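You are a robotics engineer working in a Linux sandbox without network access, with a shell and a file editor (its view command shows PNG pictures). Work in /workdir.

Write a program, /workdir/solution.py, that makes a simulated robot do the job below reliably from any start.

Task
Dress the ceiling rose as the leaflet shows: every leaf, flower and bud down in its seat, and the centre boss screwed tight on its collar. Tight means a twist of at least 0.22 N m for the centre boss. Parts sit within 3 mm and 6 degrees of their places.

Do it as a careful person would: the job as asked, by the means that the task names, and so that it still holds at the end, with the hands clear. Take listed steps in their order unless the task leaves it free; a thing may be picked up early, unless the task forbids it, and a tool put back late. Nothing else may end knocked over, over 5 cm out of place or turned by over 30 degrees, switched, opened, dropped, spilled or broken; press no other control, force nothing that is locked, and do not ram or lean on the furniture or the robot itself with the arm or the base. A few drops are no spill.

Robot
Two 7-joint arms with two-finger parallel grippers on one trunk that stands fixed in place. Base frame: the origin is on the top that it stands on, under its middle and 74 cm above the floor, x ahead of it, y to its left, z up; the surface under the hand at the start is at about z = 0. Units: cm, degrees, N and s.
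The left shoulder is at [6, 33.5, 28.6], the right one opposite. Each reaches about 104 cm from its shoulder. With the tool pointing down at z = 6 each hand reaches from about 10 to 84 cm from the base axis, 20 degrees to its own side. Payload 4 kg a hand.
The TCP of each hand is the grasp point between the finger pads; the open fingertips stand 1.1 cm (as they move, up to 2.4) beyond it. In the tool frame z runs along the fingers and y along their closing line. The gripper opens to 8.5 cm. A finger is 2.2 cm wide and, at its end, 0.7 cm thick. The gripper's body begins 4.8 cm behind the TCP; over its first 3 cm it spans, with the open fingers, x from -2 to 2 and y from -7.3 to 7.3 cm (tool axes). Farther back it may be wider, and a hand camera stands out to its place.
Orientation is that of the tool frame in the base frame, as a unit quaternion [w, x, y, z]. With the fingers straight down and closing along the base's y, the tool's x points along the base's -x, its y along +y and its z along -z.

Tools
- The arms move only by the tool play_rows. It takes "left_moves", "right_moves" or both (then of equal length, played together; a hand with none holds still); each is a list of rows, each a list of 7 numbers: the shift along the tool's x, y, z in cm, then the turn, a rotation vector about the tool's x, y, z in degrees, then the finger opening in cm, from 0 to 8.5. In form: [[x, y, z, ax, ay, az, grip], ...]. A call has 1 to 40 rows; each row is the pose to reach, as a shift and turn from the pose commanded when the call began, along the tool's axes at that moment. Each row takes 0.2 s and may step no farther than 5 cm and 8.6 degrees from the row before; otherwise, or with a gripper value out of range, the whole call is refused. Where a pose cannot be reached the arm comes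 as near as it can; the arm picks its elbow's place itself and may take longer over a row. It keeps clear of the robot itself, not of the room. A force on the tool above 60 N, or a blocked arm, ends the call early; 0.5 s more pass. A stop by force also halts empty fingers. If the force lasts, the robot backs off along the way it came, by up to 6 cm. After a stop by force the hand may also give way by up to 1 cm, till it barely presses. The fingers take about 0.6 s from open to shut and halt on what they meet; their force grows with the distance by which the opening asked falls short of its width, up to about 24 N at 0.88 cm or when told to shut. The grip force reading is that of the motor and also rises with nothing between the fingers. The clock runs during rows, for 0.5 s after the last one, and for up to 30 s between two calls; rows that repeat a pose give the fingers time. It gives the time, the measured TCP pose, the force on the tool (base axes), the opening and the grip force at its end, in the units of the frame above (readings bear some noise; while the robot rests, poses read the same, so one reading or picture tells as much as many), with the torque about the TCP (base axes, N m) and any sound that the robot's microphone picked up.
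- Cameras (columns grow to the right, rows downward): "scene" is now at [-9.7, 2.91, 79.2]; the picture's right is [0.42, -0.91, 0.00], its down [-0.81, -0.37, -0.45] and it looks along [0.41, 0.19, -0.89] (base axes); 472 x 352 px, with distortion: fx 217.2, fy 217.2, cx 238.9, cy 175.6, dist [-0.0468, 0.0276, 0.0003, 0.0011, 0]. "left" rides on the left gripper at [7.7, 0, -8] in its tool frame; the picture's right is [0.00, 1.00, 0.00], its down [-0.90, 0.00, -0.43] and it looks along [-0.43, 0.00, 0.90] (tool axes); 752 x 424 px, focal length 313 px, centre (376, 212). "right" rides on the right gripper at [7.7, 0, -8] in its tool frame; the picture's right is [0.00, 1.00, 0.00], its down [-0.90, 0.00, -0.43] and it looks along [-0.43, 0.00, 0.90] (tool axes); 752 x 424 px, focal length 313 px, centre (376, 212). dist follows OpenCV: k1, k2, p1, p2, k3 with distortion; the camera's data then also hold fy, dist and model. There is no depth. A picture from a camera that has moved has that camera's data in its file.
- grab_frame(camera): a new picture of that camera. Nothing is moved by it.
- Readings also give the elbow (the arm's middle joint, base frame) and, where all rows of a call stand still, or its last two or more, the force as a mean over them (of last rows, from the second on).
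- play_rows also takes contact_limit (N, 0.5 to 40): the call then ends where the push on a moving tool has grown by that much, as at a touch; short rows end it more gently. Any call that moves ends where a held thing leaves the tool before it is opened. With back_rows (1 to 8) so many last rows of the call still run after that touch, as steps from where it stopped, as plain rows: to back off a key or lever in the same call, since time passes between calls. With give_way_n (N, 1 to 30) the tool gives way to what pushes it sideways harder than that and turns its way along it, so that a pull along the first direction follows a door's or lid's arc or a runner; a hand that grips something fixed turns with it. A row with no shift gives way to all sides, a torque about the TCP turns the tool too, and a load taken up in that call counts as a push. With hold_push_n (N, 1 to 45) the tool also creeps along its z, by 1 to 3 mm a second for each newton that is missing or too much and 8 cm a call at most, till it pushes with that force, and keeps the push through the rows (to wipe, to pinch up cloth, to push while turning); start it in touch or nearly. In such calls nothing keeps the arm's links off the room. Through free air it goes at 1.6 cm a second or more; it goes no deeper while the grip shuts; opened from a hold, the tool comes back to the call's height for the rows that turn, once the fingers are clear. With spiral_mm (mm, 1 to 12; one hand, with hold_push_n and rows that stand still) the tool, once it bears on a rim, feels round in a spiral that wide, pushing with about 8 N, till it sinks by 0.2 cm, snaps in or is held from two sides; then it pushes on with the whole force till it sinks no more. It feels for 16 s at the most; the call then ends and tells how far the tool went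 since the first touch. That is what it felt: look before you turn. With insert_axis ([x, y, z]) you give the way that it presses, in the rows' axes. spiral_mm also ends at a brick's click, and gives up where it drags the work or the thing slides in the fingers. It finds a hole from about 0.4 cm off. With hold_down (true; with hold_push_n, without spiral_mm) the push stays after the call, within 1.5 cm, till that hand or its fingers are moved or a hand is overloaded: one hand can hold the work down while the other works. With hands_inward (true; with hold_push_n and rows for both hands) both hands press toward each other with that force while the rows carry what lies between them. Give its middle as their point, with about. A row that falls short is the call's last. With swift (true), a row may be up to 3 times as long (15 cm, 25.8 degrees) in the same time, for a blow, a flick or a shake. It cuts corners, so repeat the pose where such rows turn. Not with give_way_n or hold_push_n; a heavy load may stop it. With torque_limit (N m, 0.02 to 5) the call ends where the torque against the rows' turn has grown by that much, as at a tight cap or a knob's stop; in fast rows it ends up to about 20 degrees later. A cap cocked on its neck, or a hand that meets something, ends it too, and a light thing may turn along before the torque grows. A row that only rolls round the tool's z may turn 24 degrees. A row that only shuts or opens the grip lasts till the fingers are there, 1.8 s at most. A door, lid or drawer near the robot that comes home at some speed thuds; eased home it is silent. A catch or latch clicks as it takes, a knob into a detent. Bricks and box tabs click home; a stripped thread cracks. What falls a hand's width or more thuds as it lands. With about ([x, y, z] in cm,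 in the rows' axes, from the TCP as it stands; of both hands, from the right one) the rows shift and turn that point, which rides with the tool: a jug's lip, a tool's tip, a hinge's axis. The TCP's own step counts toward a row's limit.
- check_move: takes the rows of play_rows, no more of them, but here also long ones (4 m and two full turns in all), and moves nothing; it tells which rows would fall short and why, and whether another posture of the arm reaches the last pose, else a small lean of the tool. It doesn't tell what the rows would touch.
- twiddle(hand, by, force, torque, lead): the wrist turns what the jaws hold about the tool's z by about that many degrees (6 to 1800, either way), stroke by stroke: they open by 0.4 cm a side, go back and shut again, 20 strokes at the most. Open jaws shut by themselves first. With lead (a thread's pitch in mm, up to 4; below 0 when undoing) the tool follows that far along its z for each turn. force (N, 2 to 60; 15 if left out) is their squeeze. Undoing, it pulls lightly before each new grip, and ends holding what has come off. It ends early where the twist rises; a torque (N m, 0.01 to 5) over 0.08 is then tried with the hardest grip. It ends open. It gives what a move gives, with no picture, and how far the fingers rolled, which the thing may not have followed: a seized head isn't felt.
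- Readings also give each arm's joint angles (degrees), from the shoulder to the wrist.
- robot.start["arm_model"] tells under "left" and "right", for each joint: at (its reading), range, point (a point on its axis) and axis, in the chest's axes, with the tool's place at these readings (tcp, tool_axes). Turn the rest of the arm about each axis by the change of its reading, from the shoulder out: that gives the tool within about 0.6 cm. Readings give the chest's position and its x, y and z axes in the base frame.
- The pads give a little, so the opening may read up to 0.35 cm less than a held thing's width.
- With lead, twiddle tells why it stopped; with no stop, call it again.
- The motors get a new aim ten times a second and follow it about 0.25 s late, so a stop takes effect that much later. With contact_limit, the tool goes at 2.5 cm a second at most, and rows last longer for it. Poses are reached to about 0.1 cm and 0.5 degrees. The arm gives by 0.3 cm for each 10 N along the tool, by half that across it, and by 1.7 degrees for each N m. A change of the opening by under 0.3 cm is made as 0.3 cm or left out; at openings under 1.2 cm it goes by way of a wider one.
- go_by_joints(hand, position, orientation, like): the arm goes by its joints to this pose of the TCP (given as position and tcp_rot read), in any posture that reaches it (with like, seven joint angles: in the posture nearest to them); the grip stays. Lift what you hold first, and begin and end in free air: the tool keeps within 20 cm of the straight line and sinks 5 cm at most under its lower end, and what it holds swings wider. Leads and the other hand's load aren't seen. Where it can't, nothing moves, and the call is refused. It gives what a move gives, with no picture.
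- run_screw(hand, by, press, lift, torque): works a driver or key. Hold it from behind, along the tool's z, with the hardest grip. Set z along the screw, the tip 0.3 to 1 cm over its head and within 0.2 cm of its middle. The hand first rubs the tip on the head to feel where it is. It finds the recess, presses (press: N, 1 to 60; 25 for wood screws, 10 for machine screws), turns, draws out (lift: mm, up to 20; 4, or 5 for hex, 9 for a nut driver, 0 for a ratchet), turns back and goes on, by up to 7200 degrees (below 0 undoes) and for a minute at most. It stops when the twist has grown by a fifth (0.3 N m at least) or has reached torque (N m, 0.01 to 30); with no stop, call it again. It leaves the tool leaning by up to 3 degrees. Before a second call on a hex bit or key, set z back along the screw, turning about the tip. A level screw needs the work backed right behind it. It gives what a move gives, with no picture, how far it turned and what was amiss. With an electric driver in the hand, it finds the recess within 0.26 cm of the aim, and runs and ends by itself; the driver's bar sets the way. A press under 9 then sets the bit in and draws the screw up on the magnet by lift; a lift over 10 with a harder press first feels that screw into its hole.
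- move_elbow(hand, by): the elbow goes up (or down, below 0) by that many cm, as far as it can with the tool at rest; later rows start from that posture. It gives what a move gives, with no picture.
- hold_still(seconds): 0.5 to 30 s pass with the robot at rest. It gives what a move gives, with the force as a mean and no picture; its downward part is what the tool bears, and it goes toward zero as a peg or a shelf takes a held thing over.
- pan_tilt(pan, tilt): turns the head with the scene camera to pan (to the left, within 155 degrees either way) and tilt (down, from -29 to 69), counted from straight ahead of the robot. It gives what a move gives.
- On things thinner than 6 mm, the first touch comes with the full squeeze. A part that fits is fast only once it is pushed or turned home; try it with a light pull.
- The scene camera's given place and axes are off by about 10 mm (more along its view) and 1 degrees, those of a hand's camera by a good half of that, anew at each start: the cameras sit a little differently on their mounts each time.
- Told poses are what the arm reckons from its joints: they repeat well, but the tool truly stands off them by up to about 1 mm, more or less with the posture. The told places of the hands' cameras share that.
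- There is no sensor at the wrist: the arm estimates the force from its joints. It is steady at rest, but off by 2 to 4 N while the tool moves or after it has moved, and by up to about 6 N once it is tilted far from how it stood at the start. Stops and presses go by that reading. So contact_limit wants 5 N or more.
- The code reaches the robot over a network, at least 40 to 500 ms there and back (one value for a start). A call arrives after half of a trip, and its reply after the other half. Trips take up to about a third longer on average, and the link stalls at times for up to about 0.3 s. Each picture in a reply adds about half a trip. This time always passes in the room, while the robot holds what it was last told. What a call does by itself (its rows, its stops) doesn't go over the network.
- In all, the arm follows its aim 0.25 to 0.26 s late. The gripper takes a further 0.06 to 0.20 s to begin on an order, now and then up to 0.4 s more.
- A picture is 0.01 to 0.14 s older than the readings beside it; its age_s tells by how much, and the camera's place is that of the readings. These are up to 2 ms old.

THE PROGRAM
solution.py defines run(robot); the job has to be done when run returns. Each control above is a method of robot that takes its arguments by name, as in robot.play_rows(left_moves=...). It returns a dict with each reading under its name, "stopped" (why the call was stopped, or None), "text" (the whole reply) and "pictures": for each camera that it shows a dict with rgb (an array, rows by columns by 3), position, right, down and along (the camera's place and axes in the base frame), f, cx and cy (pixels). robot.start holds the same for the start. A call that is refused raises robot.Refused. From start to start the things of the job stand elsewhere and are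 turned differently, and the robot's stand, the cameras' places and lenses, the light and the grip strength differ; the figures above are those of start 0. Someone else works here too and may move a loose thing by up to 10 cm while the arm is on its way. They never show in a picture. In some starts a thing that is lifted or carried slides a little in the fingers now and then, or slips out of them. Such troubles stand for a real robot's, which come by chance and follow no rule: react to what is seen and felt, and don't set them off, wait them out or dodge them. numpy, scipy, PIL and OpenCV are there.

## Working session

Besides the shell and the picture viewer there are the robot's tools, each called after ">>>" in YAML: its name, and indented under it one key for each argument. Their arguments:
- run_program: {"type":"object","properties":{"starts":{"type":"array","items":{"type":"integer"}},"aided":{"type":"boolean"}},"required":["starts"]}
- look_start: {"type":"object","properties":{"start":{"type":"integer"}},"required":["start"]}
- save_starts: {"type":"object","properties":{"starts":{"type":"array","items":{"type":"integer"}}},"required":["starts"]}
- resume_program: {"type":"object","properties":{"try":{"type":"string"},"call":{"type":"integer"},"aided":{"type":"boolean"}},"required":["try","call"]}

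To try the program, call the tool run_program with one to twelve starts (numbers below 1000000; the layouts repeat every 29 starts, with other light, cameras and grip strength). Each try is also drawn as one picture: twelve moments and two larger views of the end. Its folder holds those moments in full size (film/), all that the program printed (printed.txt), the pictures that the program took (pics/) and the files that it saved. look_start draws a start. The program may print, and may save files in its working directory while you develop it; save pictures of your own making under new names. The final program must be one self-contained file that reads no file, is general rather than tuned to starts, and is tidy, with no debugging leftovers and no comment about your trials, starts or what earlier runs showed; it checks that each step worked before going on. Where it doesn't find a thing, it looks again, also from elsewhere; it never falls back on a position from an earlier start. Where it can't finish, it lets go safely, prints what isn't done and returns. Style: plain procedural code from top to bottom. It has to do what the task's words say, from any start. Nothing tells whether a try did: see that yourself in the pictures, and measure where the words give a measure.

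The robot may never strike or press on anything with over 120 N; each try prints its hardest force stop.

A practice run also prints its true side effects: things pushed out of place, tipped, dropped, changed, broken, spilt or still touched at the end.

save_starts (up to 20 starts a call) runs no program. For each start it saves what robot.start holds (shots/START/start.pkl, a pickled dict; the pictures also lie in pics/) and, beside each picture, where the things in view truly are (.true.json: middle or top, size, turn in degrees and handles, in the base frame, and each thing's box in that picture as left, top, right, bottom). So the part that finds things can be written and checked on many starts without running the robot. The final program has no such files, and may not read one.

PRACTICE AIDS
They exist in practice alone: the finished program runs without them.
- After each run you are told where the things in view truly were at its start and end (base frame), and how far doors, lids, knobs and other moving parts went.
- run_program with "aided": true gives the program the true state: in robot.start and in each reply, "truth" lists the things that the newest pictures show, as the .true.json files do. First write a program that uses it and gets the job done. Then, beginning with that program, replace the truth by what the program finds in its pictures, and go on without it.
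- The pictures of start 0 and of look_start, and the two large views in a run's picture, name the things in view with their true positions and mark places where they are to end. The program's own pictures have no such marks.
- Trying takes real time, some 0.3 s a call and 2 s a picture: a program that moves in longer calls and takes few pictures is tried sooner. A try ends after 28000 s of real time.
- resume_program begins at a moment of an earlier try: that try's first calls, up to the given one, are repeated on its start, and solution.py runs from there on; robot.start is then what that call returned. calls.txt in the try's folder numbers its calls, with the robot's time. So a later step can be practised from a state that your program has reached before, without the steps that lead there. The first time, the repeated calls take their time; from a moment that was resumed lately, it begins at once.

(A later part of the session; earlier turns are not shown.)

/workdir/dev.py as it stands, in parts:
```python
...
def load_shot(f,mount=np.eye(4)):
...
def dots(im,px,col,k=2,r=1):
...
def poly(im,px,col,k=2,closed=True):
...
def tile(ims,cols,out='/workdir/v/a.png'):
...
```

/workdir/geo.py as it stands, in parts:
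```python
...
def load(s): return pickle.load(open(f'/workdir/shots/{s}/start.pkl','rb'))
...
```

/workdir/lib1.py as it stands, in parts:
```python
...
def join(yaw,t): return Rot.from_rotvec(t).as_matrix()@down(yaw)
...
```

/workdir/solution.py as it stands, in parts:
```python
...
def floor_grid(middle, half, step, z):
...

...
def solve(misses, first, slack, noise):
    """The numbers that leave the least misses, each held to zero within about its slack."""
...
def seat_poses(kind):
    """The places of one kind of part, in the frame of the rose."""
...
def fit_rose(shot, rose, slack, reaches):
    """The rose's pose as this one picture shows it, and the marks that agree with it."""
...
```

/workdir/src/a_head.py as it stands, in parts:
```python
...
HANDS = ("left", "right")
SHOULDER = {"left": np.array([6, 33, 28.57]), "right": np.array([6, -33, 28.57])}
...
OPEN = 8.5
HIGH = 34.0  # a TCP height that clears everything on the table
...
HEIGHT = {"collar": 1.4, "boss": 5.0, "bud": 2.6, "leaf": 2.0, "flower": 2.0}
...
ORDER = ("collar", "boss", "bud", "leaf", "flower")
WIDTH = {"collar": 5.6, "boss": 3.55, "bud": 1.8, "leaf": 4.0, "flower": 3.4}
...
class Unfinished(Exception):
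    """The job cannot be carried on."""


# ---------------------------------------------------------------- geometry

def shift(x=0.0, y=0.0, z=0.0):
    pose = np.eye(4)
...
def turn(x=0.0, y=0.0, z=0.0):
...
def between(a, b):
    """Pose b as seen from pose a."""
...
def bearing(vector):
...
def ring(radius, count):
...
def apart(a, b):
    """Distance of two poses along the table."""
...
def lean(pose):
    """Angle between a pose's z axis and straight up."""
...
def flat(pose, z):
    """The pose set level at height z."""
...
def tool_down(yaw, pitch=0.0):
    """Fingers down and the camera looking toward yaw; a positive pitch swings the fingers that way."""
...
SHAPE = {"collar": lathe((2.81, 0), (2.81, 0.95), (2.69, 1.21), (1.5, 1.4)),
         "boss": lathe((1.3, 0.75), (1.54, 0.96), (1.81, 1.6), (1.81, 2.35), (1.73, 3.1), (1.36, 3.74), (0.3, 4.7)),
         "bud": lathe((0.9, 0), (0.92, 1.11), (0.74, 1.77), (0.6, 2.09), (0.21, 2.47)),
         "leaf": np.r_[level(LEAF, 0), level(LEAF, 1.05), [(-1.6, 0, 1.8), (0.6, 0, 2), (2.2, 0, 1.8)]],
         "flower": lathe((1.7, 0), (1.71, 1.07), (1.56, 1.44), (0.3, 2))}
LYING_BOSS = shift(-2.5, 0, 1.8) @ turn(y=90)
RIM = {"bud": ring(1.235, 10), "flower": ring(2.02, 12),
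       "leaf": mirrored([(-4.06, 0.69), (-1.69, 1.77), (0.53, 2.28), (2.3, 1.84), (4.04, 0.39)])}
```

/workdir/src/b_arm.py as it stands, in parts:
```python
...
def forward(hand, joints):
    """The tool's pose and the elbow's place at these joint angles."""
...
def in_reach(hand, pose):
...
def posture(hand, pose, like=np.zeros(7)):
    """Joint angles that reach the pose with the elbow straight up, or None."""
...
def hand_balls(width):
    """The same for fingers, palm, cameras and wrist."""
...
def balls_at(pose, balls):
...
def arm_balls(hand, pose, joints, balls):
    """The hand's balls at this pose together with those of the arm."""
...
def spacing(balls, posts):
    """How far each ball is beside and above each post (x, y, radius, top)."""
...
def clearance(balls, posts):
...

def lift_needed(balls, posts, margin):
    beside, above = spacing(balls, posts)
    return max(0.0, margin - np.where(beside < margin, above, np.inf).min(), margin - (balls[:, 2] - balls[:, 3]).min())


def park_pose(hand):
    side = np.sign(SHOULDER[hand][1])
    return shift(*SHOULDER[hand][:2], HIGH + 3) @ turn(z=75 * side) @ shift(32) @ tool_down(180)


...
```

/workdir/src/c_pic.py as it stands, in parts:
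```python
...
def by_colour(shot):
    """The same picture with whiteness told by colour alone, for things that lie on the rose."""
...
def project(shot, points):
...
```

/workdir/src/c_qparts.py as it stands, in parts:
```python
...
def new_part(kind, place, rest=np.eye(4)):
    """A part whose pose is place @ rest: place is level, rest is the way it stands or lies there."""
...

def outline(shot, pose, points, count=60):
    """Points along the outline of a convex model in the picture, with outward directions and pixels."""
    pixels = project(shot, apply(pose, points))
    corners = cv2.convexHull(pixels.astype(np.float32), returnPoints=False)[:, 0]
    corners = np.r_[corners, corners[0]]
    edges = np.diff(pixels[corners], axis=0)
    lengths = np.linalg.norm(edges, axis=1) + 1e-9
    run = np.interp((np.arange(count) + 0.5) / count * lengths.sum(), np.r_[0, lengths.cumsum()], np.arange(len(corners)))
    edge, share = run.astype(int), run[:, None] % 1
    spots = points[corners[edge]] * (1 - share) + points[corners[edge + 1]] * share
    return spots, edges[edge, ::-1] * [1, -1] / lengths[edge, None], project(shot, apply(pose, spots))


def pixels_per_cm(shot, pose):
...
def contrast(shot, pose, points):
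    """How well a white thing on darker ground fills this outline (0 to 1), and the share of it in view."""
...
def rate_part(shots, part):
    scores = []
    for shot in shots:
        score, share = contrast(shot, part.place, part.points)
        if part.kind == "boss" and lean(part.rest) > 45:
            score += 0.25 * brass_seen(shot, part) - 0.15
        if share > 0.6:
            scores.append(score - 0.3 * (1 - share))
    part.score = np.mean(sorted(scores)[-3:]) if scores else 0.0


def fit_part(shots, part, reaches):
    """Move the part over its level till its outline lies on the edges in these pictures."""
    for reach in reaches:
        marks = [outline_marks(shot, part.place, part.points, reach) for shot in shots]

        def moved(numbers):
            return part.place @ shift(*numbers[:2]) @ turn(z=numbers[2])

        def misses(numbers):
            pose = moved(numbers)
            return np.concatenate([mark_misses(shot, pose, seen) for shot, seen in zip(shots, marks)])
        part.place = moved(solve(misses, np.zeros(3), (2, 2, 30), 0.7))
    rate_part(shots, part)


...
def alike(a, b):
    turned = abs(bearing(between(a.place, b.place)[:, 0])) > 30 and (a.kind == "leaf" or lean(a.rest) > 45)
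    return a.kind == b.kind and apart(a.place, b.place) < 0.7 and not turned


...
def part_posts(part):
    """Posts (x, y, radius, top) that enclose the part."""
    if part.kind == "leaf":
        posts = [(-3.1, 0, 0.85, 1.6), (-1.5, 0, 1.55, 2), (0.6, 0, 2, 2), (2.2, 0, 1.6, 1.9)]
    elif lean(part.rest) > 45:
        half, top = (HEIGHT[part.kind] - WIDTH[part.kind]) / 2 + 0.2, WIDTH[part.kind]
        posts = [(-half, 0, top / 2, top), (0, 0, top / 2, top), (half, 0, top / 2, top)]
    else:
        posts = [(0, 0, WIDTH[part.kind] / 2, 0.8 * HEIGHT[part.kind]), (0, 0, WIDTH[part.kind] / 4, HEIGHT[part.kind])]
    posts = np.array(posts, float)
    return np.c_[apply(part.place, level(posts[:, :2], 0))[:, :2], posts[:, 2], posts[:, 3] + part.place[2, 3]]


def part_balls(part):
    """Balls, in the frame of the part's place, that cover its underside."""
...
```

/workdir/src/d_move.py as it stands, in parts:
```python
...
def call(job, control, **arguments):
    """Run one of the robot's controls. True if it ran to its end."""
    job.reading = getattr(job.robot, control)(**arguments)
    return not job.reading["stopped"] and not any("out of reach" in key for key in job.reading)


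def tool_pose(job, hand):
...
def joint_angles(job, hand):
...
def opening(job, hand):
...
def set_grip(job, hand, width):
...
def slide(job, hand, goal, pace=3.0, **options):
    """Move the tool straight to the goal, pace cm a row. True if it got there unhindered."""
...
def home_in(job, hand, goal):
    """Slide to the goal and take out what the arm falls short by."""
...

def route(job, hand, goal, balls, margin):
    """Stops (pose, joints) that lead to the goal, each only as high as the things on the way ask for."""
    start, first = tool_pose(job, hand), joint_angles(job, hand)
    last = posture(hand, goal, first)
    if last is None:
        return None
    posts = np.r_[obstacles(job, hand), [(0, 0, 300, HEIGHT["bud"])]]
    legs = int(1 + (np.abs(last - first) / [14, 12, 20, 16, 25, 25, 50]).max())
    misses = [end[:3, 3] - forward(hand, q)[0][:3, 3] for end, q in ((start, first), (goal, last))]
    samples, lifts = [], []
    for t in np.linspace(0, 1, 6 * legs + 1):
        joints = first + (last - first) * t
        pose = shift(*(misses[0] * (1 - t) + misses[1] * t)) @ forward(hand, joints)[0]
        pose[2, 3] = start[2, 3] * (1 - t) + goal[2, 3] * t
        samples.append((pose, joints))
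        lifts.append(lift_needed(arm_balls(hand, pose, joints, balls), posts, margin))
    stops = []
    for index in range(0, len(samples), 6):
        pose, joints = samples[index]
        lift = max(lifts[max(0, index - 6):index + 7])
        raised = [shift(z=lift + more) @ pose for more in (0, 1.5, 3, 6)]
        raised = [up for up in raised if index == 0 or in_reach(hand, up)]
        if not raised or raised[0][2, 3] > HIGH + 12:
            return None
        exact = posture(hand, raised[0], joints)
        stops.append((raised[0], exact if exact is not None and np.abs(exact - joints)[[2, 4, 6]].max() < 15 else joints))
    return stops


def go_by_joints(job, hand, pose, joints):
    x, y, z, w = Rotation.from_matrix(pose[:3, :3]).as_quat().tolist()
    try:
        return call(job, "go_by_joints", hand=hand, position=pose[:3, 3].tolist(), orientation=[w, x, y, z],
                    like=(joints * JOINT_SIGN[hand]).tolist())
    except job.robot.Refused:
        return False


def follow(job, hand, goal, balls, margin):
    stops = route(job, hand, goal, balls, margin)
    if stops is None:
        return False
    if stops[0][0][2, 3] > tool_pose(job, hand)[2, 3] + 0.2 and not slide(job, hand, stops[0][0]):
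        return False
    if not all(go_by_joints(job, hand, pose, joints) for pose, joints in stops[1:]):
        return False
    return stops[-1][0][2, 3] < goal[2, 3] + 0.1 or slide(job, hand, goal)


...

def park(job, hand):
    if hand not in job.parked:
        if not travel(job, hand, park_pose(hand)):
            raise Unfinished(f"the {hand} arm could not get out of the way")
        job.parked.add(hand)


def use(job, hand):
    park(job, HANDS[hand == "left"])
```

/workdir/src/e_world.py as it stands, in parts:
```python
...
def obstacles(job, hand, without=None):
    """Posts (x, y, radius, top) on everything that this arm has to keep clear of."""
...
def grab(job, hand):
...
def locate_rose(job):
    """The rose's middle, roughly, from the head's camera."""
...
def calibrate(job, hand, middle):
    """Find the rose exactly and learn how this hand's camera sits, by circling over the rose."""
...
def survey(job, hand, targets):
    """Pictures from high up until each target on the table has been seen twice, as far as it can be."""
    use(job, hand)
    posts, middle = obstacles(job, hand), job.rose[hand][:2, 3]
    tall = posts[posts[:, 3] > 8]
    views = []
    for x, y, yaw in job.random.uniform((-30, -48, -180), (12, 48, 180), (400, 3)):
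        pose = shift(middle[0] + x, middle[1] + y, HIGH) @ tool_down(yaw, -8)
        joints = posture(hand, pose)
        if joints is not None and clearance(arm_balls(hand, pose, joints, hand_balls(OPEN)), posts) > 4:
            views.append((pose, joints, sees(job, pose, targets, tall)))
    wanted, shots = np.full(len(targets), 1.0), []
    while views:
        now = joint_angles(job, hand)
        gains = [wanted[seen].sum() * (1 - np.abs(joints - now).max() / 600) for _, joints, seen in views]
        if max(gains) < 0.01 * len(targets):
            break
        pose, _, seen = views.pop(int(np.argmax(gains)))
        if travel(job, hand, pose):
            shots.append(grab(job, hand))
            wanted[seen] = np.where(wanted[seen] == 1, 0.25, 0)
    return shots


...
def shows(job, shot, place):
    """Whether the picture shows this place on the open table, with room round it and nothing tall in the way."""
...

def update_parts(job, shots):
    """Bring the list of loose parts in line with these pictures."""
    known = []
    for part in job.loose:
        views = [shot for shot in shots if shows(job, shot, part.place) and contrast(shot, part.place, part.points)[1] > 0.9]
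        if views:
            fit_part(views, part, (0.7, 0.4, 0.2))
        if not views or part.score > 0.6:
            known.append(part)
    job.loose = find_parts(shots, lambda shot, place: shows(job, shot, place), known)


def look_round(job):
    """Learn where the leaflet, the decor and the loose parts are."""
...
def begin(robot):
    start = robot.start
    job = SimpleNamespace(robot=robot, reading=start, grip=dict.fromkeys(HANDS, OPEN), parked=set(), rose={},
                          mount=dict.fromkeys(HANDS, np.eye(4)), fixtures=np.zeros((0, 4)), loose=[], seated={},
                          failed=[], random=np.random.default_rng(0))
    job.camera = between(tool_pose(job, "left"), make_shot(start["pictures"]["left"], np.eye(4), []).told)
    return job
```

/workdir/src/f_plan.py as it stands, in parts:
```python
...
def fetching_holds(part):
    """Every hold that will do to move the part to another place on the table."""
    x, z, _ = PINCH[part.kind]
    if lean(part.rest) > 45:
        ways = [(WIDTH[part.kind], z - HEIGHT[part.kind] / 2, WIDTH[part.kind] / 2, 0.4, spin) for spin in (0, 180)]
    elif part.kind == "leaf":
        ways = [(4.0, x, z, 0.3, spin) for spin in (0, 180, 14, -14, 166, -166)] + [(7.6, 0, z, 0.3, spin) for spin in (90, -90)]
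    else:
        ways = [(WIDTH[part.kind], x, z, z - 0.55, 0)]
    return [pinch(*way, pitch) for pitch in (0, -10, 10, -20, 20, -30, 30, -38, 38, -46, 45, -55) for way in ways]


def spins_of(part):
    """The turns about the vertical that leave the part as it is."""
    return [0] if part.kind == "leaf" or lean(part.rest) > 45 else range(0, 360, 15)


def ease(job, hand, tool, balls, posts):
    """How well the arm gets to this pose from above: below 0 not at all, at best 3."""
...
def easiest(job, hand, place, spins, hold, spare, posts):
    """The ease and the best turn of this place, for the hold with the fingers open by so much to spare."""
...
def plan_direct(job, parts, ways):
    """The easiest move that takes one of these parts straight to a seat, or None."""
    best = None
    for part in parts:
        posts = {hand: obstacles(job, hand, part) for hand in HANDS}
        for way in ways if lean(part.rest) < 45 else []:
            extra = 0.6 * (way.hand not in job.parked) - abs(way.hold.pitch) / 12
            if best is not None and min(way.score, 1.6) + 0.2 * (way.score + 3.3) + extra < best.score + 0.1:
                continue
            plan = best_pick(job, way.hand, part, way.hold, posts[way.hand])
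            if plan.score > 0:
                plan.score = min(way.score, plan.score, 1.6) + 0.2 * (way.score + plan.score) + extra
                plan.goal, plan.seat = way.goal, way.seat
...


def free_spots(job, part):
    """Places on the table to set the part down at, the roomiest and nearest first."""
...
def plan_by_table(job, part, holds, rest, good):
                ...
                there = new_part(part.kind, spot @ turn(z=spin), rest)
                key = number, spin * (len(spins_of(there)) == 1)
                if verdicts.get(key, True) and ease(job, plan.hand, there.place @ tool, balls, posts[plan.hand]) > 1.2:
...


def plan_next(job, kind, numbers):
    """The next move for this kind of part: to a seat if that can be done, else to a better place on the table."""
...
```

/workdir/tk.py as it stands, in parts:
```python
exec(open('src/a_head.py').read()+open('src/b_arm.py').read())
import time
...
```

```bash
cd /workdir; export OMP_NUM_THREADS=1; python3 - <<'E'
s=open('src/a_head.py').read()
s=s.replace('''    """The job cannot be carried on."""
''','''    """The job cannot be carried on."""


class Dropped(Exception):
    """The part has left the fingers."""
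''')
open('src/a_head.py','w').write(s)

s=open('src/b_arm.py').read()
a=s.index('def lift_needed'); b=s.index('def park_pose')
s=s[:a]+'''def lift_needed(balls, posts, aside, over):
    """How far the balls must rise to be so far over each post that they are not so far aside of."""
    beside, above = spacing(balls, posts)
    return max(0.0, over - np.where(beside < aside, above, np.inf).min())


'''+s[b:]
open('src/b_arm.py','w').write(s)

s=open('src/c_qparts.py').read()
s=s.replace("part.place = moved(solve(misses, np.zeros(3), (2, 2, 30), 0.7))","part.place = moved(solve(misses, np.zeros(3), (2, 2, 0.01 if is_round(part) else 30), 0.7))")
s=s.replace('''def outline(shot''','''def lies(part):
    return lean(part.rest) > 45


def is_round(part):
    return part.kind != "leaf" and not lies(part)


def outline(shot''')
s=s.replace('''part.kind == "boss" and lean(part.rest) > 45''','''part.kind == "boss" and lies(part)''').replace("elif lean(part.rest) > 45:","elif lies(part):")
s=s.replace('''> 30 and (a.kind == "leaf" or lean(a.rest) > 45)''','''> 30 and not is_round(a)''')
open('src/c_qparts.py','w').write(s)

s=open('src/f_plan.py').read()
s=s.replace('''[0] if part.kind == "leaf" or lean(part.rest) > 45 else range(0, 360, 15)''','''range(0, 360, 15) if is_round(part) else [0]''')
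s=s.replace("lean(part.rest) > 45","lies(part)").replace("ways if lean(part.rest) < 45 else []","[] if lies(part) else ways").replace("spin * (len(spins_of(there)) == 1)","0 if is_round(there) else spin")
open('src/f_plan.py','w').write(s)

s=open('src/d_move.py').read()
s=s.replace('''    job.reading = getattr(job.robot, control)(**arguments)
''','''    job.reading = getattr(job.robot, control)(**arguments)
    if job.held is not None and opening(job, job.held.hand) < job.held.width - 0.9:
        raise Dropped
''')
a=s.index('def route('); b=s.index('def go_by_joints')
s=s[:a]+'''def route(hand, start, first, goal, balls, posts, aside):
    """Stops (pose, joints) from the start to the goal, each only as high as the things on the way ask for; or None."""
    last = posture(hand, goal, first)
    if last is None:
        return None
    legs = int(1 + (np.abs(last - first) / [14, 12, 20, 16, 25, 25, 50]).max())
    misses = [end[:3, 3] - forward(hand, q)[0][:3, 3] for end, q in ((start, first), (goal, last))]
    samples, lifts = [], []
    for t in np.linspace(0, 1, 6 * legs + 1):
        joints = first + (last - first) * t
        pose = shift(*(misses[0] * (1 - t) + misses[1] * t)) @ forward(hand, joints)[0]
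        pose[2, 3] = start[2, 3] * (1 - t) + goal[2, 3] * t
        samples.append((pose, joints))
        lifts.append(lift_needed(arm_balls(hand, pose, joints, balls), posts, aside, 1.2))
        if lifts[-1] > 22 or pose[2, 3] + lifts[-1] > HIGH + 12:
            return None
    stops = []
    for index in range(0, len(samples), 6):
        pose, joints = samples[index]
        lift = max(lifts[max(0, index - 6):index + 7])
        raised = [shift(z=lift + more) @ pose for more in (0, 1.5, 3, 6)]
        raised = [up for up in raised if index == 0 or in_reach(hand, up)]
        if not raised:
            return None
        exact = posture(hand, raised[0], joints)
        stops.append((raised[0], exact if exact is not None and np.abs(exact - joints)[[2, 4, 6]].max() < 15 else joints))
    return stops + [(goal, last)]


def stopovers(job, hand, start, goal):
    """Lists of poses to go by, the simplest first: none, one out in the open, or one off each end."""
    def off(pose):
        return shift(*job.random.uniform((-12, -12, 2), (16, 12, 18))) @ pose @ shift(z=-job.random.uniform(0, 10))

    def in_the_open():
        swing, reach, z = job.random.uniform((-40, 32, 10), (60, 50, HIGH))
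        return shift(*SHOULDER[hand][:2], z) @ turn(z=swing * np.sign(SHOULDER[hand][1])) @ shift(reach) @ tool_down(180)
    yield []
    for _ in range(25):
        yield from ([off(goal)], [off(start)], [in_the_open()])
    for _ in range(60):
        yield from ([off(start), off(goal)], [off(start), in_the_open(), off(goal)])


'''+s[b:]
a=s.index('def follow('); b=s.index('def park(')
s=s[:a]+'''def follow(job, hand, stops):
    """Straight up to the first stop, by the joints to the last but one, straight down to the last."""
    if stops[0][0][2, 3] > tool_pose(job, hand)[2, 3] + 0.2 and not slide(job, hand, stops[0][0]):
        return False
    if not all(go_by_joints(job, hand, pose, joints) for pose, joints in stops[1:-1]):
        return False
    return stops[-2][0][2, 3] < stops[-1][0][2, 3] + 0.1 or slide(job, hand, stops[-1][0])


def find_way(job, hand, goal, detour):
    """Routes that lead the tool and what it holds to the goal one after the other, or None."""
    start, first, last = tool_pose(job, hand), joint_angles(job, hand), posture(hand, goal)
    if last is None:
        return None
    balls = np.r_[hand_balls(opening(job, hand)), job.held.balls if job.held else np.zeros((0, 4))]
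    posts = np.r_[obstacles(job, hand), [(0, 0, 300, HEIGHT["bud"])]]
    ends = np.r_[arm_balls(hand, start, first, balls), arm_balls(hand, goal, last, balls)]
    aside = min(1.5, clearance(ends, posts[posts[:, 3] > 30]) - 0.3)
    for poses in stopovers(job, hand, start, goal):
        if (detour and not poses) or any(posture(hand, pose) is None for pose in poses):
            continue
        routes, here = [], (start, first)
        for pose in poses + [goal]:
            routes.append(route(hand, *here, pose, balls, posts, np.where(posts[:, 3] > 30, aside, 1.5)))
            if routes[-1] is None:
                break
            here = routes[-1][-1]
        else:
            return routes
    return None


def travel(job, hand, goal):
    """Take the tool over everything to the goal. True if it got there."""
    job.parked.discard(hand)
    for attempt in range(3):
        routes = find_way(job, hand, goal, detour=attempt > 0)
        if routes is None:
            return False
        if all(follow(job, hand, stops) for stops in routes):
            return True
    return False


'''+s[b:]
open('src/d_move.py','w').write(s)
s=open('src/e_world.py').read()
s=s.replace("failed=[], random","held=None, failed=[], random")
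open('src/e_world.py','w').write(s)
E
cat > src/g_work.py <<'E'


# ---------------------------------------------------------------- picking up and putting down

def look_from(job, hand, tool):
    """A pose over this one from which the camera looks as nearly straight down on the spot as the room allows."""
    back = 4.5 * max(0, 1 - (180 - lean(tool)) / 30)
    posts, there = obstacles(job, hand), posture(hand, tool, joint_angles(job, hand))
    for pose in (shift(z=3.2) @ tool @ shift(-back, 0, -3.5), shift(z=7) @ tool):
        joints = posture(hand, pose, joint_angles(job, hand))
        if joints is not None and there is not None and np.abs(joints - there).max() < 45:
            if clearance(arm_balls(hand, pose, joints, hand_balls(opening(job, hand))), posts) > 1.5:
                return pose
    return shift(z=4.5) @ tool


def rise(job, hand, by):
    return slide(job, hand, shift(z=by) @ tool_pose(job, hand), pace=1.5)


def look_about(job, hand, place):
    """Look at the table round this place from higher up, after a part has turned out not to be there."""
    set_grip(job, hand, OPEN)
    targets = floor_grid(place[:2, 3], 12, 3, 0).reshape(-1, 3)
    update_parts(job, survey(job, hand, targets))


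def still_there(shot, part, within):
    """Fit the part anew in this picture. True if it is to be seen within so many cm of where it was."""
    before = part.place
    fit_part([shot], part, (0.7, 0.4, 0.2, 0.15))
    return part.score > 0.5 and apart(before, part.place) < within


def pick_up(job, plan):
    """Look at the part closely, grip it and lift it. True if it is in the fingers."""
    hand, part, hold = plan.hand, plan.part, plan.hold
    use(job, hand)
    set_grip(job, hand, hold.width + 1.3)
    spin = between(part.place, plan.place)
    if not travel(job, hand, look_from(job, hand, plan.place @ hold.tool)):
        job.failed.append((hand, plan.place @ hold.tool))
        return False
    shot = grab(job, hand)
    job.loose = [other for other in job.loose if other is not part]
    if not still_there(shot, part, 1.5):
        look_about(job, hand, plan.place)
        return False
    job.loose.append(part)
    update_parts(job, [shot], part)
    place = part.place @ spin
    tool = place @ hold.tool
    if easiest(job, hand, place, [0], hold, 1.3, obstacles(job, hand, part))[0] < 0:
        return False
    if not home_in(job, hand, shift(z=4) @ tool):
        job.failed.append((hand, tool))
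        return False
    job.loose = [other for other in job.loose if other is not part]
    if not still_there(grab(job, hand), new_part(part.kind, place, part.rest), 0.4):
        look_about(job, hand, place)
        return False
    arrived = slide(job, hand, tool, pace=0.6, contact_limit=9)
    if arrived:
        tool_now = tool_pose(job, hand)
        set_grip(job, hand, 0)
    if not arrived or abs(opening(job, hand) - hold.width) > 0.5:
        job.failed += [] if arrived else [(hand, tool)]
        set_grip(job, hand, hold.width + 1.3)
        rise(job, hand, 5)
        look_about(job, hand, place)
        return False
    seat = between(tool_now, place)
    seat[1, 3] = np.linalg.inv(hold.tool)[1, 3]
    balls = balls_at(seat @ part.rest @ np.linalg.inv(plan.rest), part_balls(new_part(part.kind, place, plan.rest)))
    job.held = SimpleNamespace(hand=hand, kind=part.kind, width=hold.width, pose=seat @ part.rest, balls=balls)
    rise(job, hand, 4.2)
    return True


def let_go(job, spare):
    hand, width = job.held.hand, opening(job, job.held.hand)
    job.held = None
    set_grip(job, hand, width + spare)
    rise(job, hand, 4.5)


def lower(job, tool, beyond):
    """Lower the held part till it touches, to so far under this pose at most. Gives how high over the pose it stays."""
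    hand = job.held.hand
    slide(job, hand, shift(z=-beyond) @ tool, pace=0.1, contact_limit=5)
    return tool_pose(job, hand)[2, 3] - tool[2, 3]


def put_on_table(job, plan):
    """Set the held part down at the plan's place. True if it stands there."""
    tool = plan.goal @ plan.rest @ np.linalg.inv(job.held.pose)
    if not (travel(job, plan.hand, shift(z=4.2) @ tool) and slide(job, plan.hand, shift(z=1.2) @ tool, contact_limit=9)):
        job.failed.append((plan.hand, tool))
        return False
    if lower(job, tool, 0.4) > 0.9:
        job.failed.append((plan.hand, tool))
        return False
    let_go(job, 1.3)
    job.loose.append(new_part(plan.part.kind, plan.goal, plan.rest))
    return True


def rose_in(job, hand, shot):
    """The rose as this picture shows it, which takes out the arm's own small errors at this posture."""
    rose, marks = fit_rose(shot, job.rose[hand], (0.3, 0.3, 0.3, 0.5, 0.5, 0.5), (0.5, 0.25, 0.1, 0.1))
    return rose if len(marks[0]) > 25 else job.rose[hand]


def feel_into_seat(job, tool, touch, clear):
    """Lower the held part round this pose till it goes down to within touch of it; it is raised by clear in between."""
    hand = job.held.hand
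    aim = flat(tool, 0)[:3, :3]
    nudges = [(0, 0)] + [ring(0.17, 8)[k] for k in (0, 4, 2, 6, 1, 5, 3, 7)] + [ring(0.36, 12)[k] for k in (0, 6, 1, 7, 11, 5, 3, 9)]
    for nudge in nudges:
        target = shift(*(aim @ (*nudge, 0))) @ tool
        if nudge is not nudges[0]:
            slide(job, hand, shift(z=tool[2, 3] + clear - tool_pose(job, hand)[2, 3]) @ tool_pose(job, hand))
        if not home_in(job, hand, shift(z=clear) @ target):
            return False
        if lower(job, target, 0.4) < touch:
            return True
    return False


def screw_tight(job, hand):
    """Turn the boss down till the twist rises, and try that twist once more. True if it held both times."""
    job.held = None
    stops = 0
    for _ in range(8):
        call(job, "twiddle", hand=hand, by=200 if stops else 1500, force=15, torque=0.32, lead=0.5 if stops else 1.4)
        stops = stops + 1 if "torque" in (job.reading["stopped"] or "") else 0
        if stops == 2:
            break
    set_grip(job, hand, WIDTH["boss"] + 1.6)
    rise(job, hand, 5)
    return stops == 2


def sits(job, hand, shot, seat):
    """Whether the picture shows the right part level in this seat."""
    place = rose_in(job, hand, shot) @ seat_poses(seat[0])[seat[1]]
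    part = new_part(seat[0], place)
    fit_part([by_colour(shot)], part, (0.5, 0.25, 0.15))
    return part.score > 0.5 and apart(part.place, place) < 0.25


def put_in_seat(job, plan):
    """Put the held part in its seat, let go of it and look at it. False if it is still held."""
    hand, (kind, number) = plan.hand, plan.seat
    touch, clear = {"collar": (0.3, 2.6), "boss": (0.7, 1.2)}.get(kind, (0.27, 0.85))
    from_part = np.linalg.inv(job.held.pose)
    tool = plan.goal @ from_part
    if not (travel(job, hand, shift(z=clear + 0.5) @ tool) and home_in(job, hand, shift(z=clear + 0.5) @ tool)):
        job.failed.append((hand, tool))
        return False
    shot = grab(job, hand)
    goal = flat(rose_in(job, hand, shot) @ between(job.rose[hand], plan.goal), plan.goal[2, 3])
    if not feel_into_seat(job, goal @ from_part, touch, clear):
        return False
    if kind == "boss":
        job.tight = screw_tight(job, hand)
    else:
        let_go(job, 0.8)
    job.seated[plan.seat] = new_part(kind, plan.goal)
    travel(job, hand, look_from(job, hand, tool))
    sits(job, hand, grab(job, hand), plan.seat)
    return True


def put_back(job, kind):
    """Set the held part down on any free spot of the table."""
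    hand, held = job.held.hand, job.held
    rise(job, hand, 2)
    pose = tool_pose(job, hand) @ held.pose
    rest = np.eye(4) if lean(pose) < 45 else lying(kind)
    part = new_part(kind, flat(pose @ np.linalg.inv(rest), 0), rest)
    posts, balls = obstacles(job, hand), hand_balls(min(OPEN, held.width + 1.3))
    for spot in free_spots(job, part):
        for spin in (0, 40, -40, 90, -90, 180):
            goal = spot @ turn(z=bearing(part.place[:, 0]) + spin)
            if ease(job, hand, goal @ rest @ np.linalg.inv(held.pose), balls, posts) > 1:
                if put_on_table(job, SimpleNamespace(hand=hand, part=part, goal=goal, rest=rest)):
                    return
    raise Unfinished(f"no place was found to set a {kind} down")


def make_move(job, plan):
    try:
        if pick_up(job, plan) and not (put_in_seat if plan.seat else put_on_table)(job, plan):
            put_back(job, plan.part.kind)
    except Dropped:
        job.held = None
        place = tool_pose(job, plan.hand)
        rise(job, plan.hand, 3)
        look_about(job, plan.hand, place)
E
cat > src/h_run.py <<'E'


# ---------------------------------------------------------------- the job

def dress(job, kind):
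    """Fill every seat of this kind."""
    searches = 0
    for _ in range(12 + 5 * len(seat_poses(kind))):
        numbers = [number for number in range(len(seat_poses(kind))) if (kind, number) not in job.seated]
        if not numbers:
            return
        plan = plan_next(job, kind, numbers)
        if plan is not None:
            make_move(job, plan)
        elif searches < 2:
            searches += 1
            job.failed = []
            look_round(job)
        else:
            break
    raise Unfinished(f"a {kind} could not be brought to its seat")


def run(robot):
    job = begin(robot)
    try:
        for hand in HANDS:
            rise(job, hand, HIGH + 3 - tool_pose(job, hand)[2, 3])
        for hand in HANDS:
            park(job, hand)
        middle = locate_rose(job)
        for hand in HANDS:
            calibrate(job, hand, middle)
        look_round(job)
        for kind in ORDER:
            dress(job, kind)
        for hand in HANDS:
            park(job, hand)
    except Unfinished as reason:
        print("Not finished:", reason)
E
python3 - <<'E'
s=open('/workdir/src/e_world.py').read()
s=s.replace('''def update_parts(job, shots):
    """Bring the list of loose parts in line with these pictures."""''','''def update_parts(job, shots, fitted=None):
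    """Bring the list of loose parts in line with these pictures, but for one that has just been fitted."""''')
s=s.replace('''        views = [shot for shot in shots if shows(job, shot, part.place) and contrast(shot, part.place, part.points)[1] > 0.9]
''','''        views = [shot for shot in shots if part is not fitted and shows(job, shot, part.place)
                 and contrast(shot, part.place, part.points)[1] > 0.9]
''')
s=s.replace('''    use(job, hand)
    posts, middle = obstacles(job, hand), job.rose[hand][:2, 3]
''','''    use(job, hand)
    set_grip(job, hand, OPEN)
    posts, middle = obstacles(job, hand), job.rose[hand][:2, 3]
''')
s=s.replace("if max(gains) < 0.01 * len(targets):","if max(gains) < max(7, 0.01 * len(targets)):")
open('/workdir/src/e_world.py','w').write(s)
s=open('/workdir/src/g_work.py').read()
s=s.replace('''    set_grip(job, hand, OPEN)
    targets''','''    targets''')
open('/workdir/src/g_work.py','w').write(s)
s=open('/workdir/src/a_head.py').read()
s=s.replace('''LYING_BOSS = shift(-2.5, 0, 1.8) @ turn(y=90)
''','')
open('/workdir/src/a_head.py','w').write(s)
s=open('/workdir/src/c_qparts.py').read()
s=s.replace('LYING_BOSS','lying("boss")').replace('''def lies(part):''','''def lying(kind):
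    return shift(-HEIGHT[kind] / 2, 0, WIDTH[kind] / 2) @ turn(y=90)


def lies(part):''')
open('/workdir/src/c_qparts.py','w').write(s)
E
cat > hooks.py <<'E'


import pickle as _pk, time as _tm
np.set_printoptions(precision=2, suppress=True, linewidth=220)
class _Spy:
    def __init__(s, r): s.r = r; s.start = r.start; s.Refused = r.Refused; s.last = r.start; s.n = 0; s.calls = 0; s.truth = None; s.tag=''
    def __getattr__(s, name):
        def f(**k):
            s.calls += 1
            try: r = getattr(s.r, name)(**k)
            except s.Refused as e:
                print('   REFUSED', s.calls, name, str(e)[:150]); raise
            if 'truth' in r: s.truth = r['truth']
            if name == 'grab_frame':
                c = k['camera']; p = dict(r['pictures'][c]); p['rgb'] = cv2.imencode('.png', np.ascontiguousarray(p['rgb']))[1].tobytes(); J = _J[0]
                import sys
                _pk.dump({'pic': p, 'hand': c, 'truth': r.get('truth'), 'call': s.calls, 'mount': J.mount.get(c), 'rose': J.rose.get(c), 'why': sys._getframe(2).f_code.co_name, 'held': J.held, 'plan': getattr(J, 'plan', None),
                          'loose': J.loose, 'seated': J.seated, 'fixtures': J.fixtures,
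                          'last': {a: b for a, b in s.last.items() if a not in ('pictures', 'truth', 'text', 'arm_model')}}, open(f'p{s.n:03d}.pkl', 'wb')); s.n += 1
            elif 'left_position' in r:
                s.last = r
                odd = {a: b for a, b in r.items() if not a.startswith(('left_', 'right_', 'chest', 'head', 't', 'pictures', 'stopped')) and 'allow' not in a}
                if (r['stopped'] and 'as much as was asked' not in r['stopped']) or odd: print('   NOTE', s.calls, name, r['stopped'], str(odd)[:200])
            return r
        return f
_J = []
_begin = begin
def begin(robot):
    _J.append(_begin(robot)); return _J[-1]
def _wrap(name, before=None, after=None):
    old = globals()[name]
    def f(*a, **k):
        if before: before(*a, **k)
        r = old(*a, **k)
        if after: after(r, *a, **k)
        return r
    globals()[name] = f
def _true(xy):
    T = _J[0].robot.truth
    if not T: return ''
    t = min(T, key=lambda t: np.hypot(t['centre'][0] - xy[0], t['centre'][1] - xy[1]))
    return f"true {t['name'][8:]} d{np.array(t['centre'][:2]) - xy[:2]} z{t['foot_top_z'][0]} tilt{t['tilt']}"
def _mv(job, p):
    job.plan = p
    _pk.dump({k: v for k, v in vars(job).items() if k not in ('robot', 'reading')}, open(f'job{job.robot.calls:04d}.pkl', 'wb'))
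    print(f"MOVE c{job.robot.calls} p{job.robot.n} t{job.reading['t']:.0f} {p.part.kind} {p.hand} {p.place[:2,3].round(1)} pitch{p.hold.pitch} w{p.hold.width} -> {p.seat[1] if p.seat else p.goal[:2,3].round()} s{p.score:.1f}")
_wrap('make_move', _mv)
_wrap('pick_up', None, lambda r, job, p: r or print('   PICK FAILED', job.robot.calls, opening(job, p.hand), round(p.part.score, 2)))
_wrap('lower', None, lambda r, job, *a: print(f"   sink {r:.2f} w{opening(job, job.held.hand)}"))
_wrap('look_about', lambda job, h, p: print('   LOOK ABOUT', job.robot.calls, job.robot.n, p[:3, 3]), lambda r, job, *a: print('   loose', len(job.loose), 'seated', len(job.seated)))
_wrap('look_round', None, lambda r, job: print('ROUND', job.robot.calls, ' '.join(f"{k}{sum(p.kind == k for p in job.loose)}" for k in ORDER)))
_wrap('travel', None, lambda r, job, h, g: r or print('   TRAVEL FAILED', job.robot.calls, h, g[:3, 3]))
_wrap('find_way', None, lambda r, job, h, g, **k: r is None or len(r) == 1 or print('   via', len(r) - 1))
_wrap('rose_in', None, lambda r, job, h, s: setattr(job, 'dr', r) or (r is job.rose[h] and print('   NO LOCAL ROSE')))
_LF = []
_wrap('fit_part', None, lambda r, shots, part, re: _LF.__setitem__(slice(None), [part]))
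def _sits(r, job, h, shot, seat):
    s = job.dr @ seat_poses(seat[0])[seat[1]]; print(f"   sits {r} {_LF[0].score:.2f} {between(s, _LF[0].place)[:2,3]} {_true((job.rose[h] @ seat_poses(seat[0])[seat[1]])[:3,3])}")
_wrap('sits', None, _sits)
_run = run
def run(robot):
    _J.clear(); _t = _tm.process_time(); spy = _Spy(robot)
    try: _run(spy)
    finally: print('END', spy.calls, spy.n, spy.last['t'], 'seated', len(_J[0].seated), 'cpu', round(_tm.process_time() - _t))
E
cat > build.sh <<'E'
cd /workdir; cat src/[a-z]_*.py > solution.py; [ "$1" = final ] || cat hooks.py >> solution.py; python3 -c "import ast;ast.parse(open('solution.py').read())"; python3 -m pyflakes solution.py 2>/dev/null | head
E
sh build.sh
```

```text
(no output)
```

>>> run_program:
  starts: [23]
  aided: true

```text
start 23: the program ran to its end; ended at 1773 s after 1018 calls; force stops 0; side effects: none; picture: runs/014_start23/film.png
truly, at the start (base frame, cm): plaster leaf middle [34.3, 30.6, 1.0], turned 153.0 degrees; plaster flower middle [60.7, -28.3, 1.0], turned 87.0 degrees; plaster bud middle [29.5, -27.6, 1.3], turned -87.0 degrees; plaster leaf middle [12.6, 10.0, 1.0], turned 6.0 degrees; plaster flower middle [46.0, -23.6, 1.0], turned 138.0 degrees; plaster bud middle [34.3, -46.3, 1.3], turned 68.0 degrees; plaster leaf middle [20.5, 44.2, 1.0], turned -156.0 degrees; plaster flower middle [33.6, -20.0, 1.0], turned -95.0 degrees; plaster bud middle [18.2, -37.2, 1.3], turned 34.0 degrees; plaster leaf middle [19.7, 34.5, 1.0], turned 122.0 degrees; plaster bud middle [50.9, -1.9, 1.3], turned 136.0 degrees; plaster leaf middle [32.5, 43.3, 1.0], turned -52.0 degrees; plaster flower middle [26.4, -34.1, 1.0], turned -62.0 degrees; plaster bud middle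 [23.8, -25.7, 1.3], turned -178.0 degrees; plaster leaf middle [21.2, 21.0, 1.0], turned -43.0 degrees; plaster flower middle [26.0, -19.8, 1.0], turned 73.0 degrees
truly, at the end (base frame, cm): plaster leaf middle [34.0, 9.0, 3.6], turned 90.0 degrees; plaster flower middle [28.6, -9.5, 3.6], turned 144.0 degrees; plaster bud middle [40.4, 0.0, 3.9], turned -111.0 degrees; plaster leaf middle [41.8, -4.5, 3.6], turned -30.0 degrees; plaster flower middle [39.4, -9.5, 3.6], turned 150.0 degrees; plaster bud middle [37.3, -5.6, 3.9], turned -82.0 degrees; plaster leaf middle [34.0, -9.0, 3.6], turned -90.0 degrees; plaster flower middle [28.5, 9.6, 3.6], turned -100.0 degrees; plaster bud middle [30.7, 5.6, 3.9], turned 99.0 degrees; plaster leaf middle [26.2, 4.5, 3.6], turned 150.0 degrees; plaster flower middle [44.9, 0.0, 3.6], turned 66.0 degrees; plaster bud middle [30.7, -5.6, 3.9], turned -151.0 degrees; plaster leaf middle [26.2, -4.5, 3.6], turned -150.0 degrees; plaster flower middle [39.5, 9.6, 3.6], turned -25.0 degrees; plaster bud middle [37.2, 5.5, 3.9], turned -150.0 degrees; plaster leaf middle [41.9, 4.5, 3.6], turned 30.0 degrees
ink 0.02 w4.01
   sits True 0.96 [-0.02  0.02] true leaf d[-0.03 -0.02] z2.6 tilt0
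MOVE c520 p73 t986 leaf right [21. 21.] pitch0 w4.0 -> 0 s2.7
   sink 0.01 w4.01
   sits True 1.00 [ 0.06 -0.07] true leaf d[-0.    0.01] z2.6 tilt0
MOVE c565 p77 t1059 leaf right [12.3  9.7] pitch0 w4.0 -> 5 s3.4
   NOTE 579 play_rows stopped in row 5 (right hand): the held thing left the tool; the commanded pose is now the measured one {}
   LOOK ABOUT 580 79 [13.2  10.1   7.03]
   loose 9 seated 11
MOVE c586 p81 t1092 leaf right [13.1 10.2] pitch0 w4.0 -> 5 s3.4
   sink 0.14 w4.01
   sits True 0.99 [0.07 0.01] true leaf d[-0.11  0.01] z2.6 tilt0
MOVE c615 p85 t1134 leaf right [19.7 34.8] pitch8 w4.0 -> 2 s2.4
   sink 0.26 w4.01
   sits True 1.00 [0.05 0.04] true leaf d[-0.11  0.02] z2.6 tilt0
MOVE c642 p89 t1174 leaf left [20.2 44.4] pitch16 w4.0 -> 4 s1.2
   sink 0.09 w4.01
   sits True 0.99 [0.04 0.01] true leaf d[-0.03 -0.04] z2.6 tilt0
MOVE c679 p93 t1234 flower left [ 26.2 -20. ] pitch0 w3.4 -> 3 s3.1
   sink 0.04 w3.33
   sits True 1.00 [0.07 0.06] true flower d[-0.01 -0.12] z2.6 tilt0
MOVE c707 p97 t1282 flower left [ 33.7 -20.3] pitch0 w3.4 -> 2 s3.2
   sink -0.00 w3.4
   sits True 1.00 [0.08 0.03] true flower d[0.01 0.05] z2.6 tilt0
MOVE c739 p101 t1330 flower left [ 46.2 -23.6] pitch0 w3.4 -> 5 s3.1
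   sink 0.08 w3.4
   sits True 1.00 [-0.05 -0.1 ] true flower d[-0.13 -0.03] z2.6 tilt0
MOVE c767 p105 t1373 flower left [ 26.3 -34.3] pitch0 w3.4 -> 1 s3.0
   sink 0.01 w3.33
   sits True 1.00 [0.02 0.08] true flower d[0.01 0.02] z2.6 tilt0
MOVE c798 p109 t1418 flower right [ 61.  -28.5] pitch0 w3.4 -> 4 s2.2
   sink 0.31 w3.37
   sink 0.48 w3.37
   sink 0.05 w3.37
   sits True 1.00 [-0.04 -0.01] true flower d[-0.02  0.04] z2.6 tilt0
MOVE c847 p113 t1498 flower right [ 15.2 -45.1] pitch-24 w3.4 -> 0 s1.0
   via 1
   REFUSED 867 go_by_joints it found no way there; nothing moved
   via 1
   sink 0.61 w3.33
   sink 0.60 w3.33
   sink 0.60 w3.33
   sink 0.58 w3.33
   sink 0.62 w3.33
   sink 0.59 w3.33
   sink 0.58 w3.33
   sink 0.60 w3.33
   sink 0.60 w3.33
   sink 0.60 w3.33
   sink 0.57 w3.33
   sink 0.60 w3.33
   sink 0.59 w3.33
   sink 0.59 w3.33
   sink 0.59 w3.33
   sink 0.59 w3.33
   sink 0.59 w3.33
   sink 0.57 w3.33
MOVE c974 p116 t1705 flower right [38. 24.] pitch0 w3.4 -> 0 s3.2
   sink 0.27 w3.37
   sink 0.33 w3.37
   sink 0.27 w3.37
   sink 0.06 w3.37
   sits True 1.00 [-0.11  0.  ] true flower d[-0.21  0.01] z2.6 tilt0
END 1018 120 1772.8 seated 20 cpu 33
```

```bash
cd /workdir; head -50 runs/014_start23/printed.txt | cut -c1-220
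```

```text
left [ 0.2   0.07 -0.52  0.09 -0.23  0.81] [34.01  0.04  0.    0.    0.    0.12] 0.32507016754264423 [213, 244, 235, 231, 186, 236, 233, 235, 186]
right [ 0.09 -0.1  -0.02  0.07  0.22  0.21] [34.11 -0.02  0.    0.    0.    0.04] 0.3506606717233795 [248, 246, 226, 231, 175, 231, 232, 232, 177]
ROUND 171 collar1 boss1 bud6 leaf6 flower6
MOVE c171 p31 t296 collar right [47.4 23.9] pitch0 w5.6 -> 0 s3.1
   sink 0.10 w5.61
   sits True 1.00 [0.08 0.05] true bud d[16.79 -1.88] z0.0 tilt0
MOVE c204 p35 t351 boss left [43.2 32.8] pitch26 w3.55 -> [46. 28.] s3.1
   sink 0.03 w3.47
MOVE c234 p37 t410 boss left [46. 28.] pitch0 w3.55 -> 0 s3.5
   sink 0.55 w3.47
   NOTE 257 twiddle None {'fingers rolled': 800.0, 'strokes': 5}
   NOTE 258 twiddle the twist at the wrist rose to the torque asked for {'fingers rolled': 630.0, 'strokes': 6}
   NOTE 259 twiddle the twist at the wrist rose to the torque asked for {'fingers rolled': 1.0, 'strokes': 2}
   sits False 0.29 [ 0.07 -0.15] true bud d[16.89 -1.94] z0.0 tilt0
MOVE c264 p41 t591 bud left [ 29.6 -27.6] pitch0 w1.8 -> 0 s3.4
   sink -0.00 w1.77
   sits True 1.00 [ 0.05 -0.02] true bud d[-0.01 -0.05] z2.6 tilt0
MOVE c291 p45 t632 bud left [ 16.9 -19. ] pitch0 w1.8 -> 3 s3.5
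   sink 0.07 w1.77
   sits True 1.00 [-0.11  0.03] true bud d[12.79 -0.03] z2.6 tilt0
MOVE c321 p49 t675 bud left [ 23.8 -25.7] pitch0 w1.8 -> 1 s3.4
   sink 0.01 w1.8
   sits True 1.00 [0.01 0.01] true bud d[-0.   -0.09] z2.6 tilt0
MOVE c352 p53 t722 bud left [51.  -1.9] pitch0 w1.8 -> 4 s3.2
   sink 0.03 w1.77
   sits True 1.00 [-0.08 -0.08] true bud d[-0.12 -0.09] z2.6 tilt0
MOVE c377 p57 t764 bud right [ 34.4 -46.4] pitch0 w1.8 -> 5 s2.7
   sink 0.03 w1.77
   sits True 1.00 [0.11 0.03] true bud d[-0.01 -0.04] z2.6 tilt0
MOVE c416 p61 t828 bud left [ 18. -37.] pitch16 w1.8 -> 2 s1.2
   sink 0.03 w1.77
   sits True 1.00 [-0.1  0.1] true bud d[-0.1   0.02] z2.6 tilt0
MOVE c464 p65 t904 leaf left [34.  30.4] pitch0 w4.0 -> 1 s3.3
   sink 0.05 w4.01
   sits True 0.99 [0.04 0.02] true leaf d[ 0.01 -0.04] z2.6 tilt0
MOVE c487 p69 t938 leaf left [32.4 43.6] pitch0 w4.0 -> 3 s3.3
   sink 0.02 w4.01
   sits True 0.96 [-0.02  0.02] true leaf d[-0.03 -0.02] z2.6 tilt0
MOVE c520 p73 t986 leaf right [21. 21.] pitch0 w4.0 -> 0 s2.7
   sink 0.01 w4.01
   sits True 1.00 [ 0.06 -0.07] true leaf d[-0.    0.01] z2.6 tilt0
MOVE c565 p77 t1059 leaf right [12.3  9.7] pitch0 w4.0 -> 5 s3.4
   NOTE 579 play_rows stopped in row 5 (right hand): the held thing left the tool; the commanded pose is now the measured one {}
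   LOOK ABOUT 580 79 [13.2  10.1   7.03]
   loose 9 seated 11
MOVE c586 p81 t1092 leaf right [13.1 10.2] pitch0 w4.0 -> 5 s3.4
   sink 0.14 w4.01
   sits True 0.99 [0.07 0.01] true leaf d[-0.11  0.01] z2.6 tilt0
MOVE c615 p85 t1134 leaf right [19.7 34.8] pitch8 w4.0 -> 2 s2.4
   sink 0.26 w4.01
```

View /workdir/runs/014_start23/film.png

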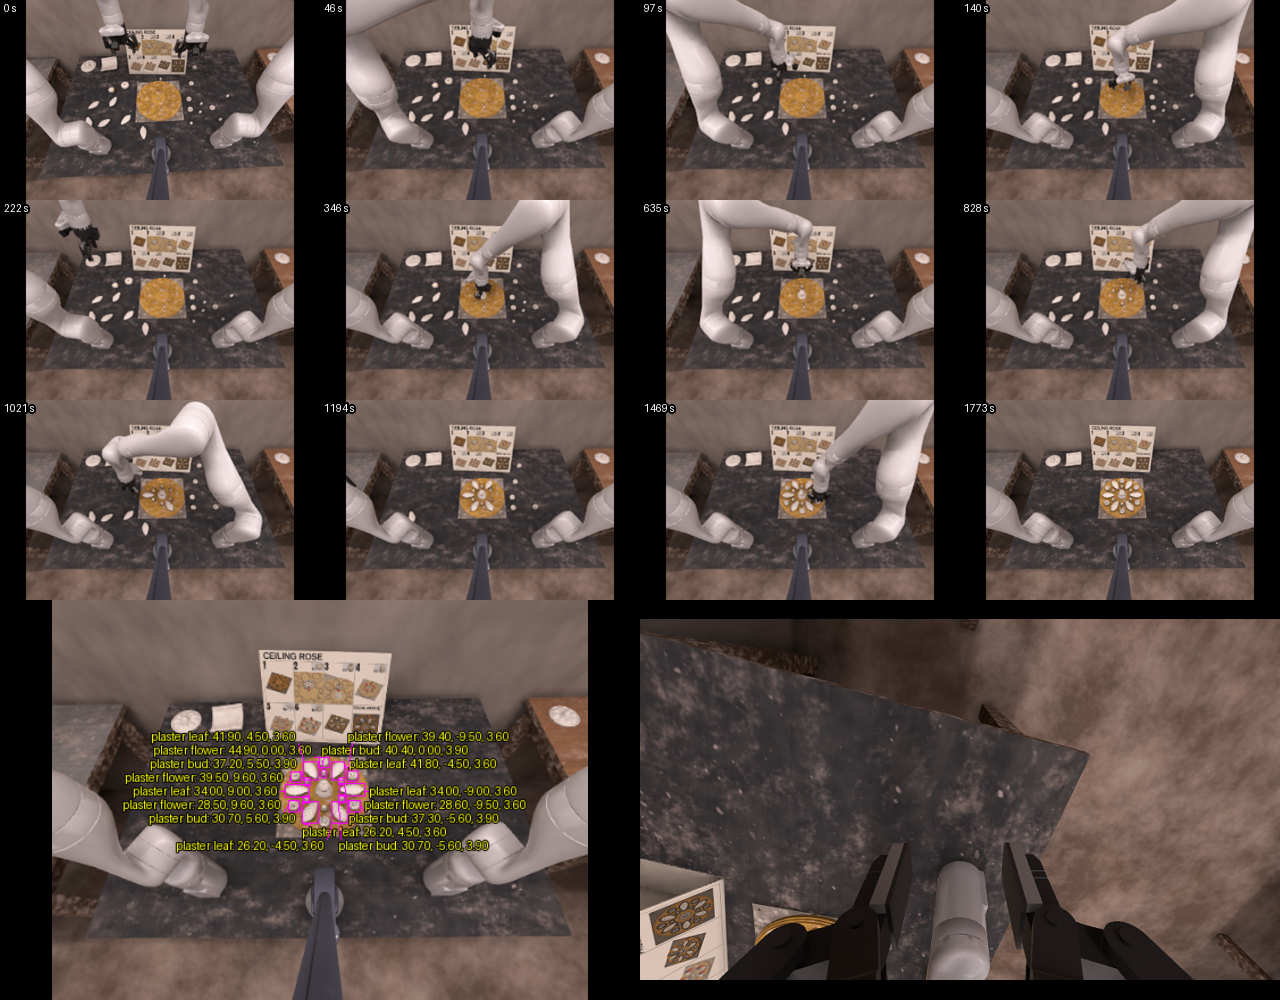

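```bash
cd /workdir; export OMP_NUM_THREADS=1; cat >> dev.py <<'E'
def load_any(R,i):
    f=glob.glob('runs/'+R+'*')[0]+'/p%03d.pkl'%i; d=pickle.load(open(f,'rb')); s=load_shot(f,d['mount'] if d['mount'] is not None else np.eye(4))
    for k in ('rose','why','held','plan','loose','seated','fixtures','call'): setattr(s,k,d.get(k))
    s.i=i; return s
def crop(s,centre,half=4.5,n=300,lines=(),marks=(),gamma=0.7,img=None):
    c=project(s,np.array(centre,float)); kk=n/(2*half*pixels_per_cm(s,shift(*centre)))
    M=np.array([[kk,0,n/2-kk*c[0]],[0,kk,n/2-kk*c[1]]]); im=(255*(s.rgb[:,:,::-1]/255)**gamma).astype('u1') if img is None else cv2.cvtColor(img,8)
    im=cv2.warpAffine(im,M,(n,n),flags=cv2.INTER_CUBIC)
    for o,col in zip(lines,((0,255,0),(0,0,255),(255,0,0))): poly(im,o*kk+M[:,2],col,1)
    for m in marks: dots(im,m*kk+M[:,2],(0,0,255),1,1)
    cv2.putText(im,str(s.i),(3,14),0,0.5,(0,255,0),1); return im
E
cat > t.py <<'E'
from dev import *
ims=[]
for i in (33,39,43,47,63,87,91,95,111,115,118,40):
    s=load_any('014',i)
    if s.held:
        P=s.tool@s.held.pose; pts=SHAPE[s.held.kind]
    else: P=s.rose@shift(z=4); pts=SHAPE['boss']
    o=outline(s,P,pts)[2]; h=2.6 if s.held and s.held.kind in('bud','flower') else 4.5
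    ims+=[crop(s,P[:3,3]+[0,0,1],h,lines=[o]),crop(s,P[:3,3]+[0,0,1],h,lines=[o],img=np.uint8(((s.tint-.3)*400).clip(0,255)))]
tile(ims,6)
E
python3 t.py
```

```text
(no output)
```

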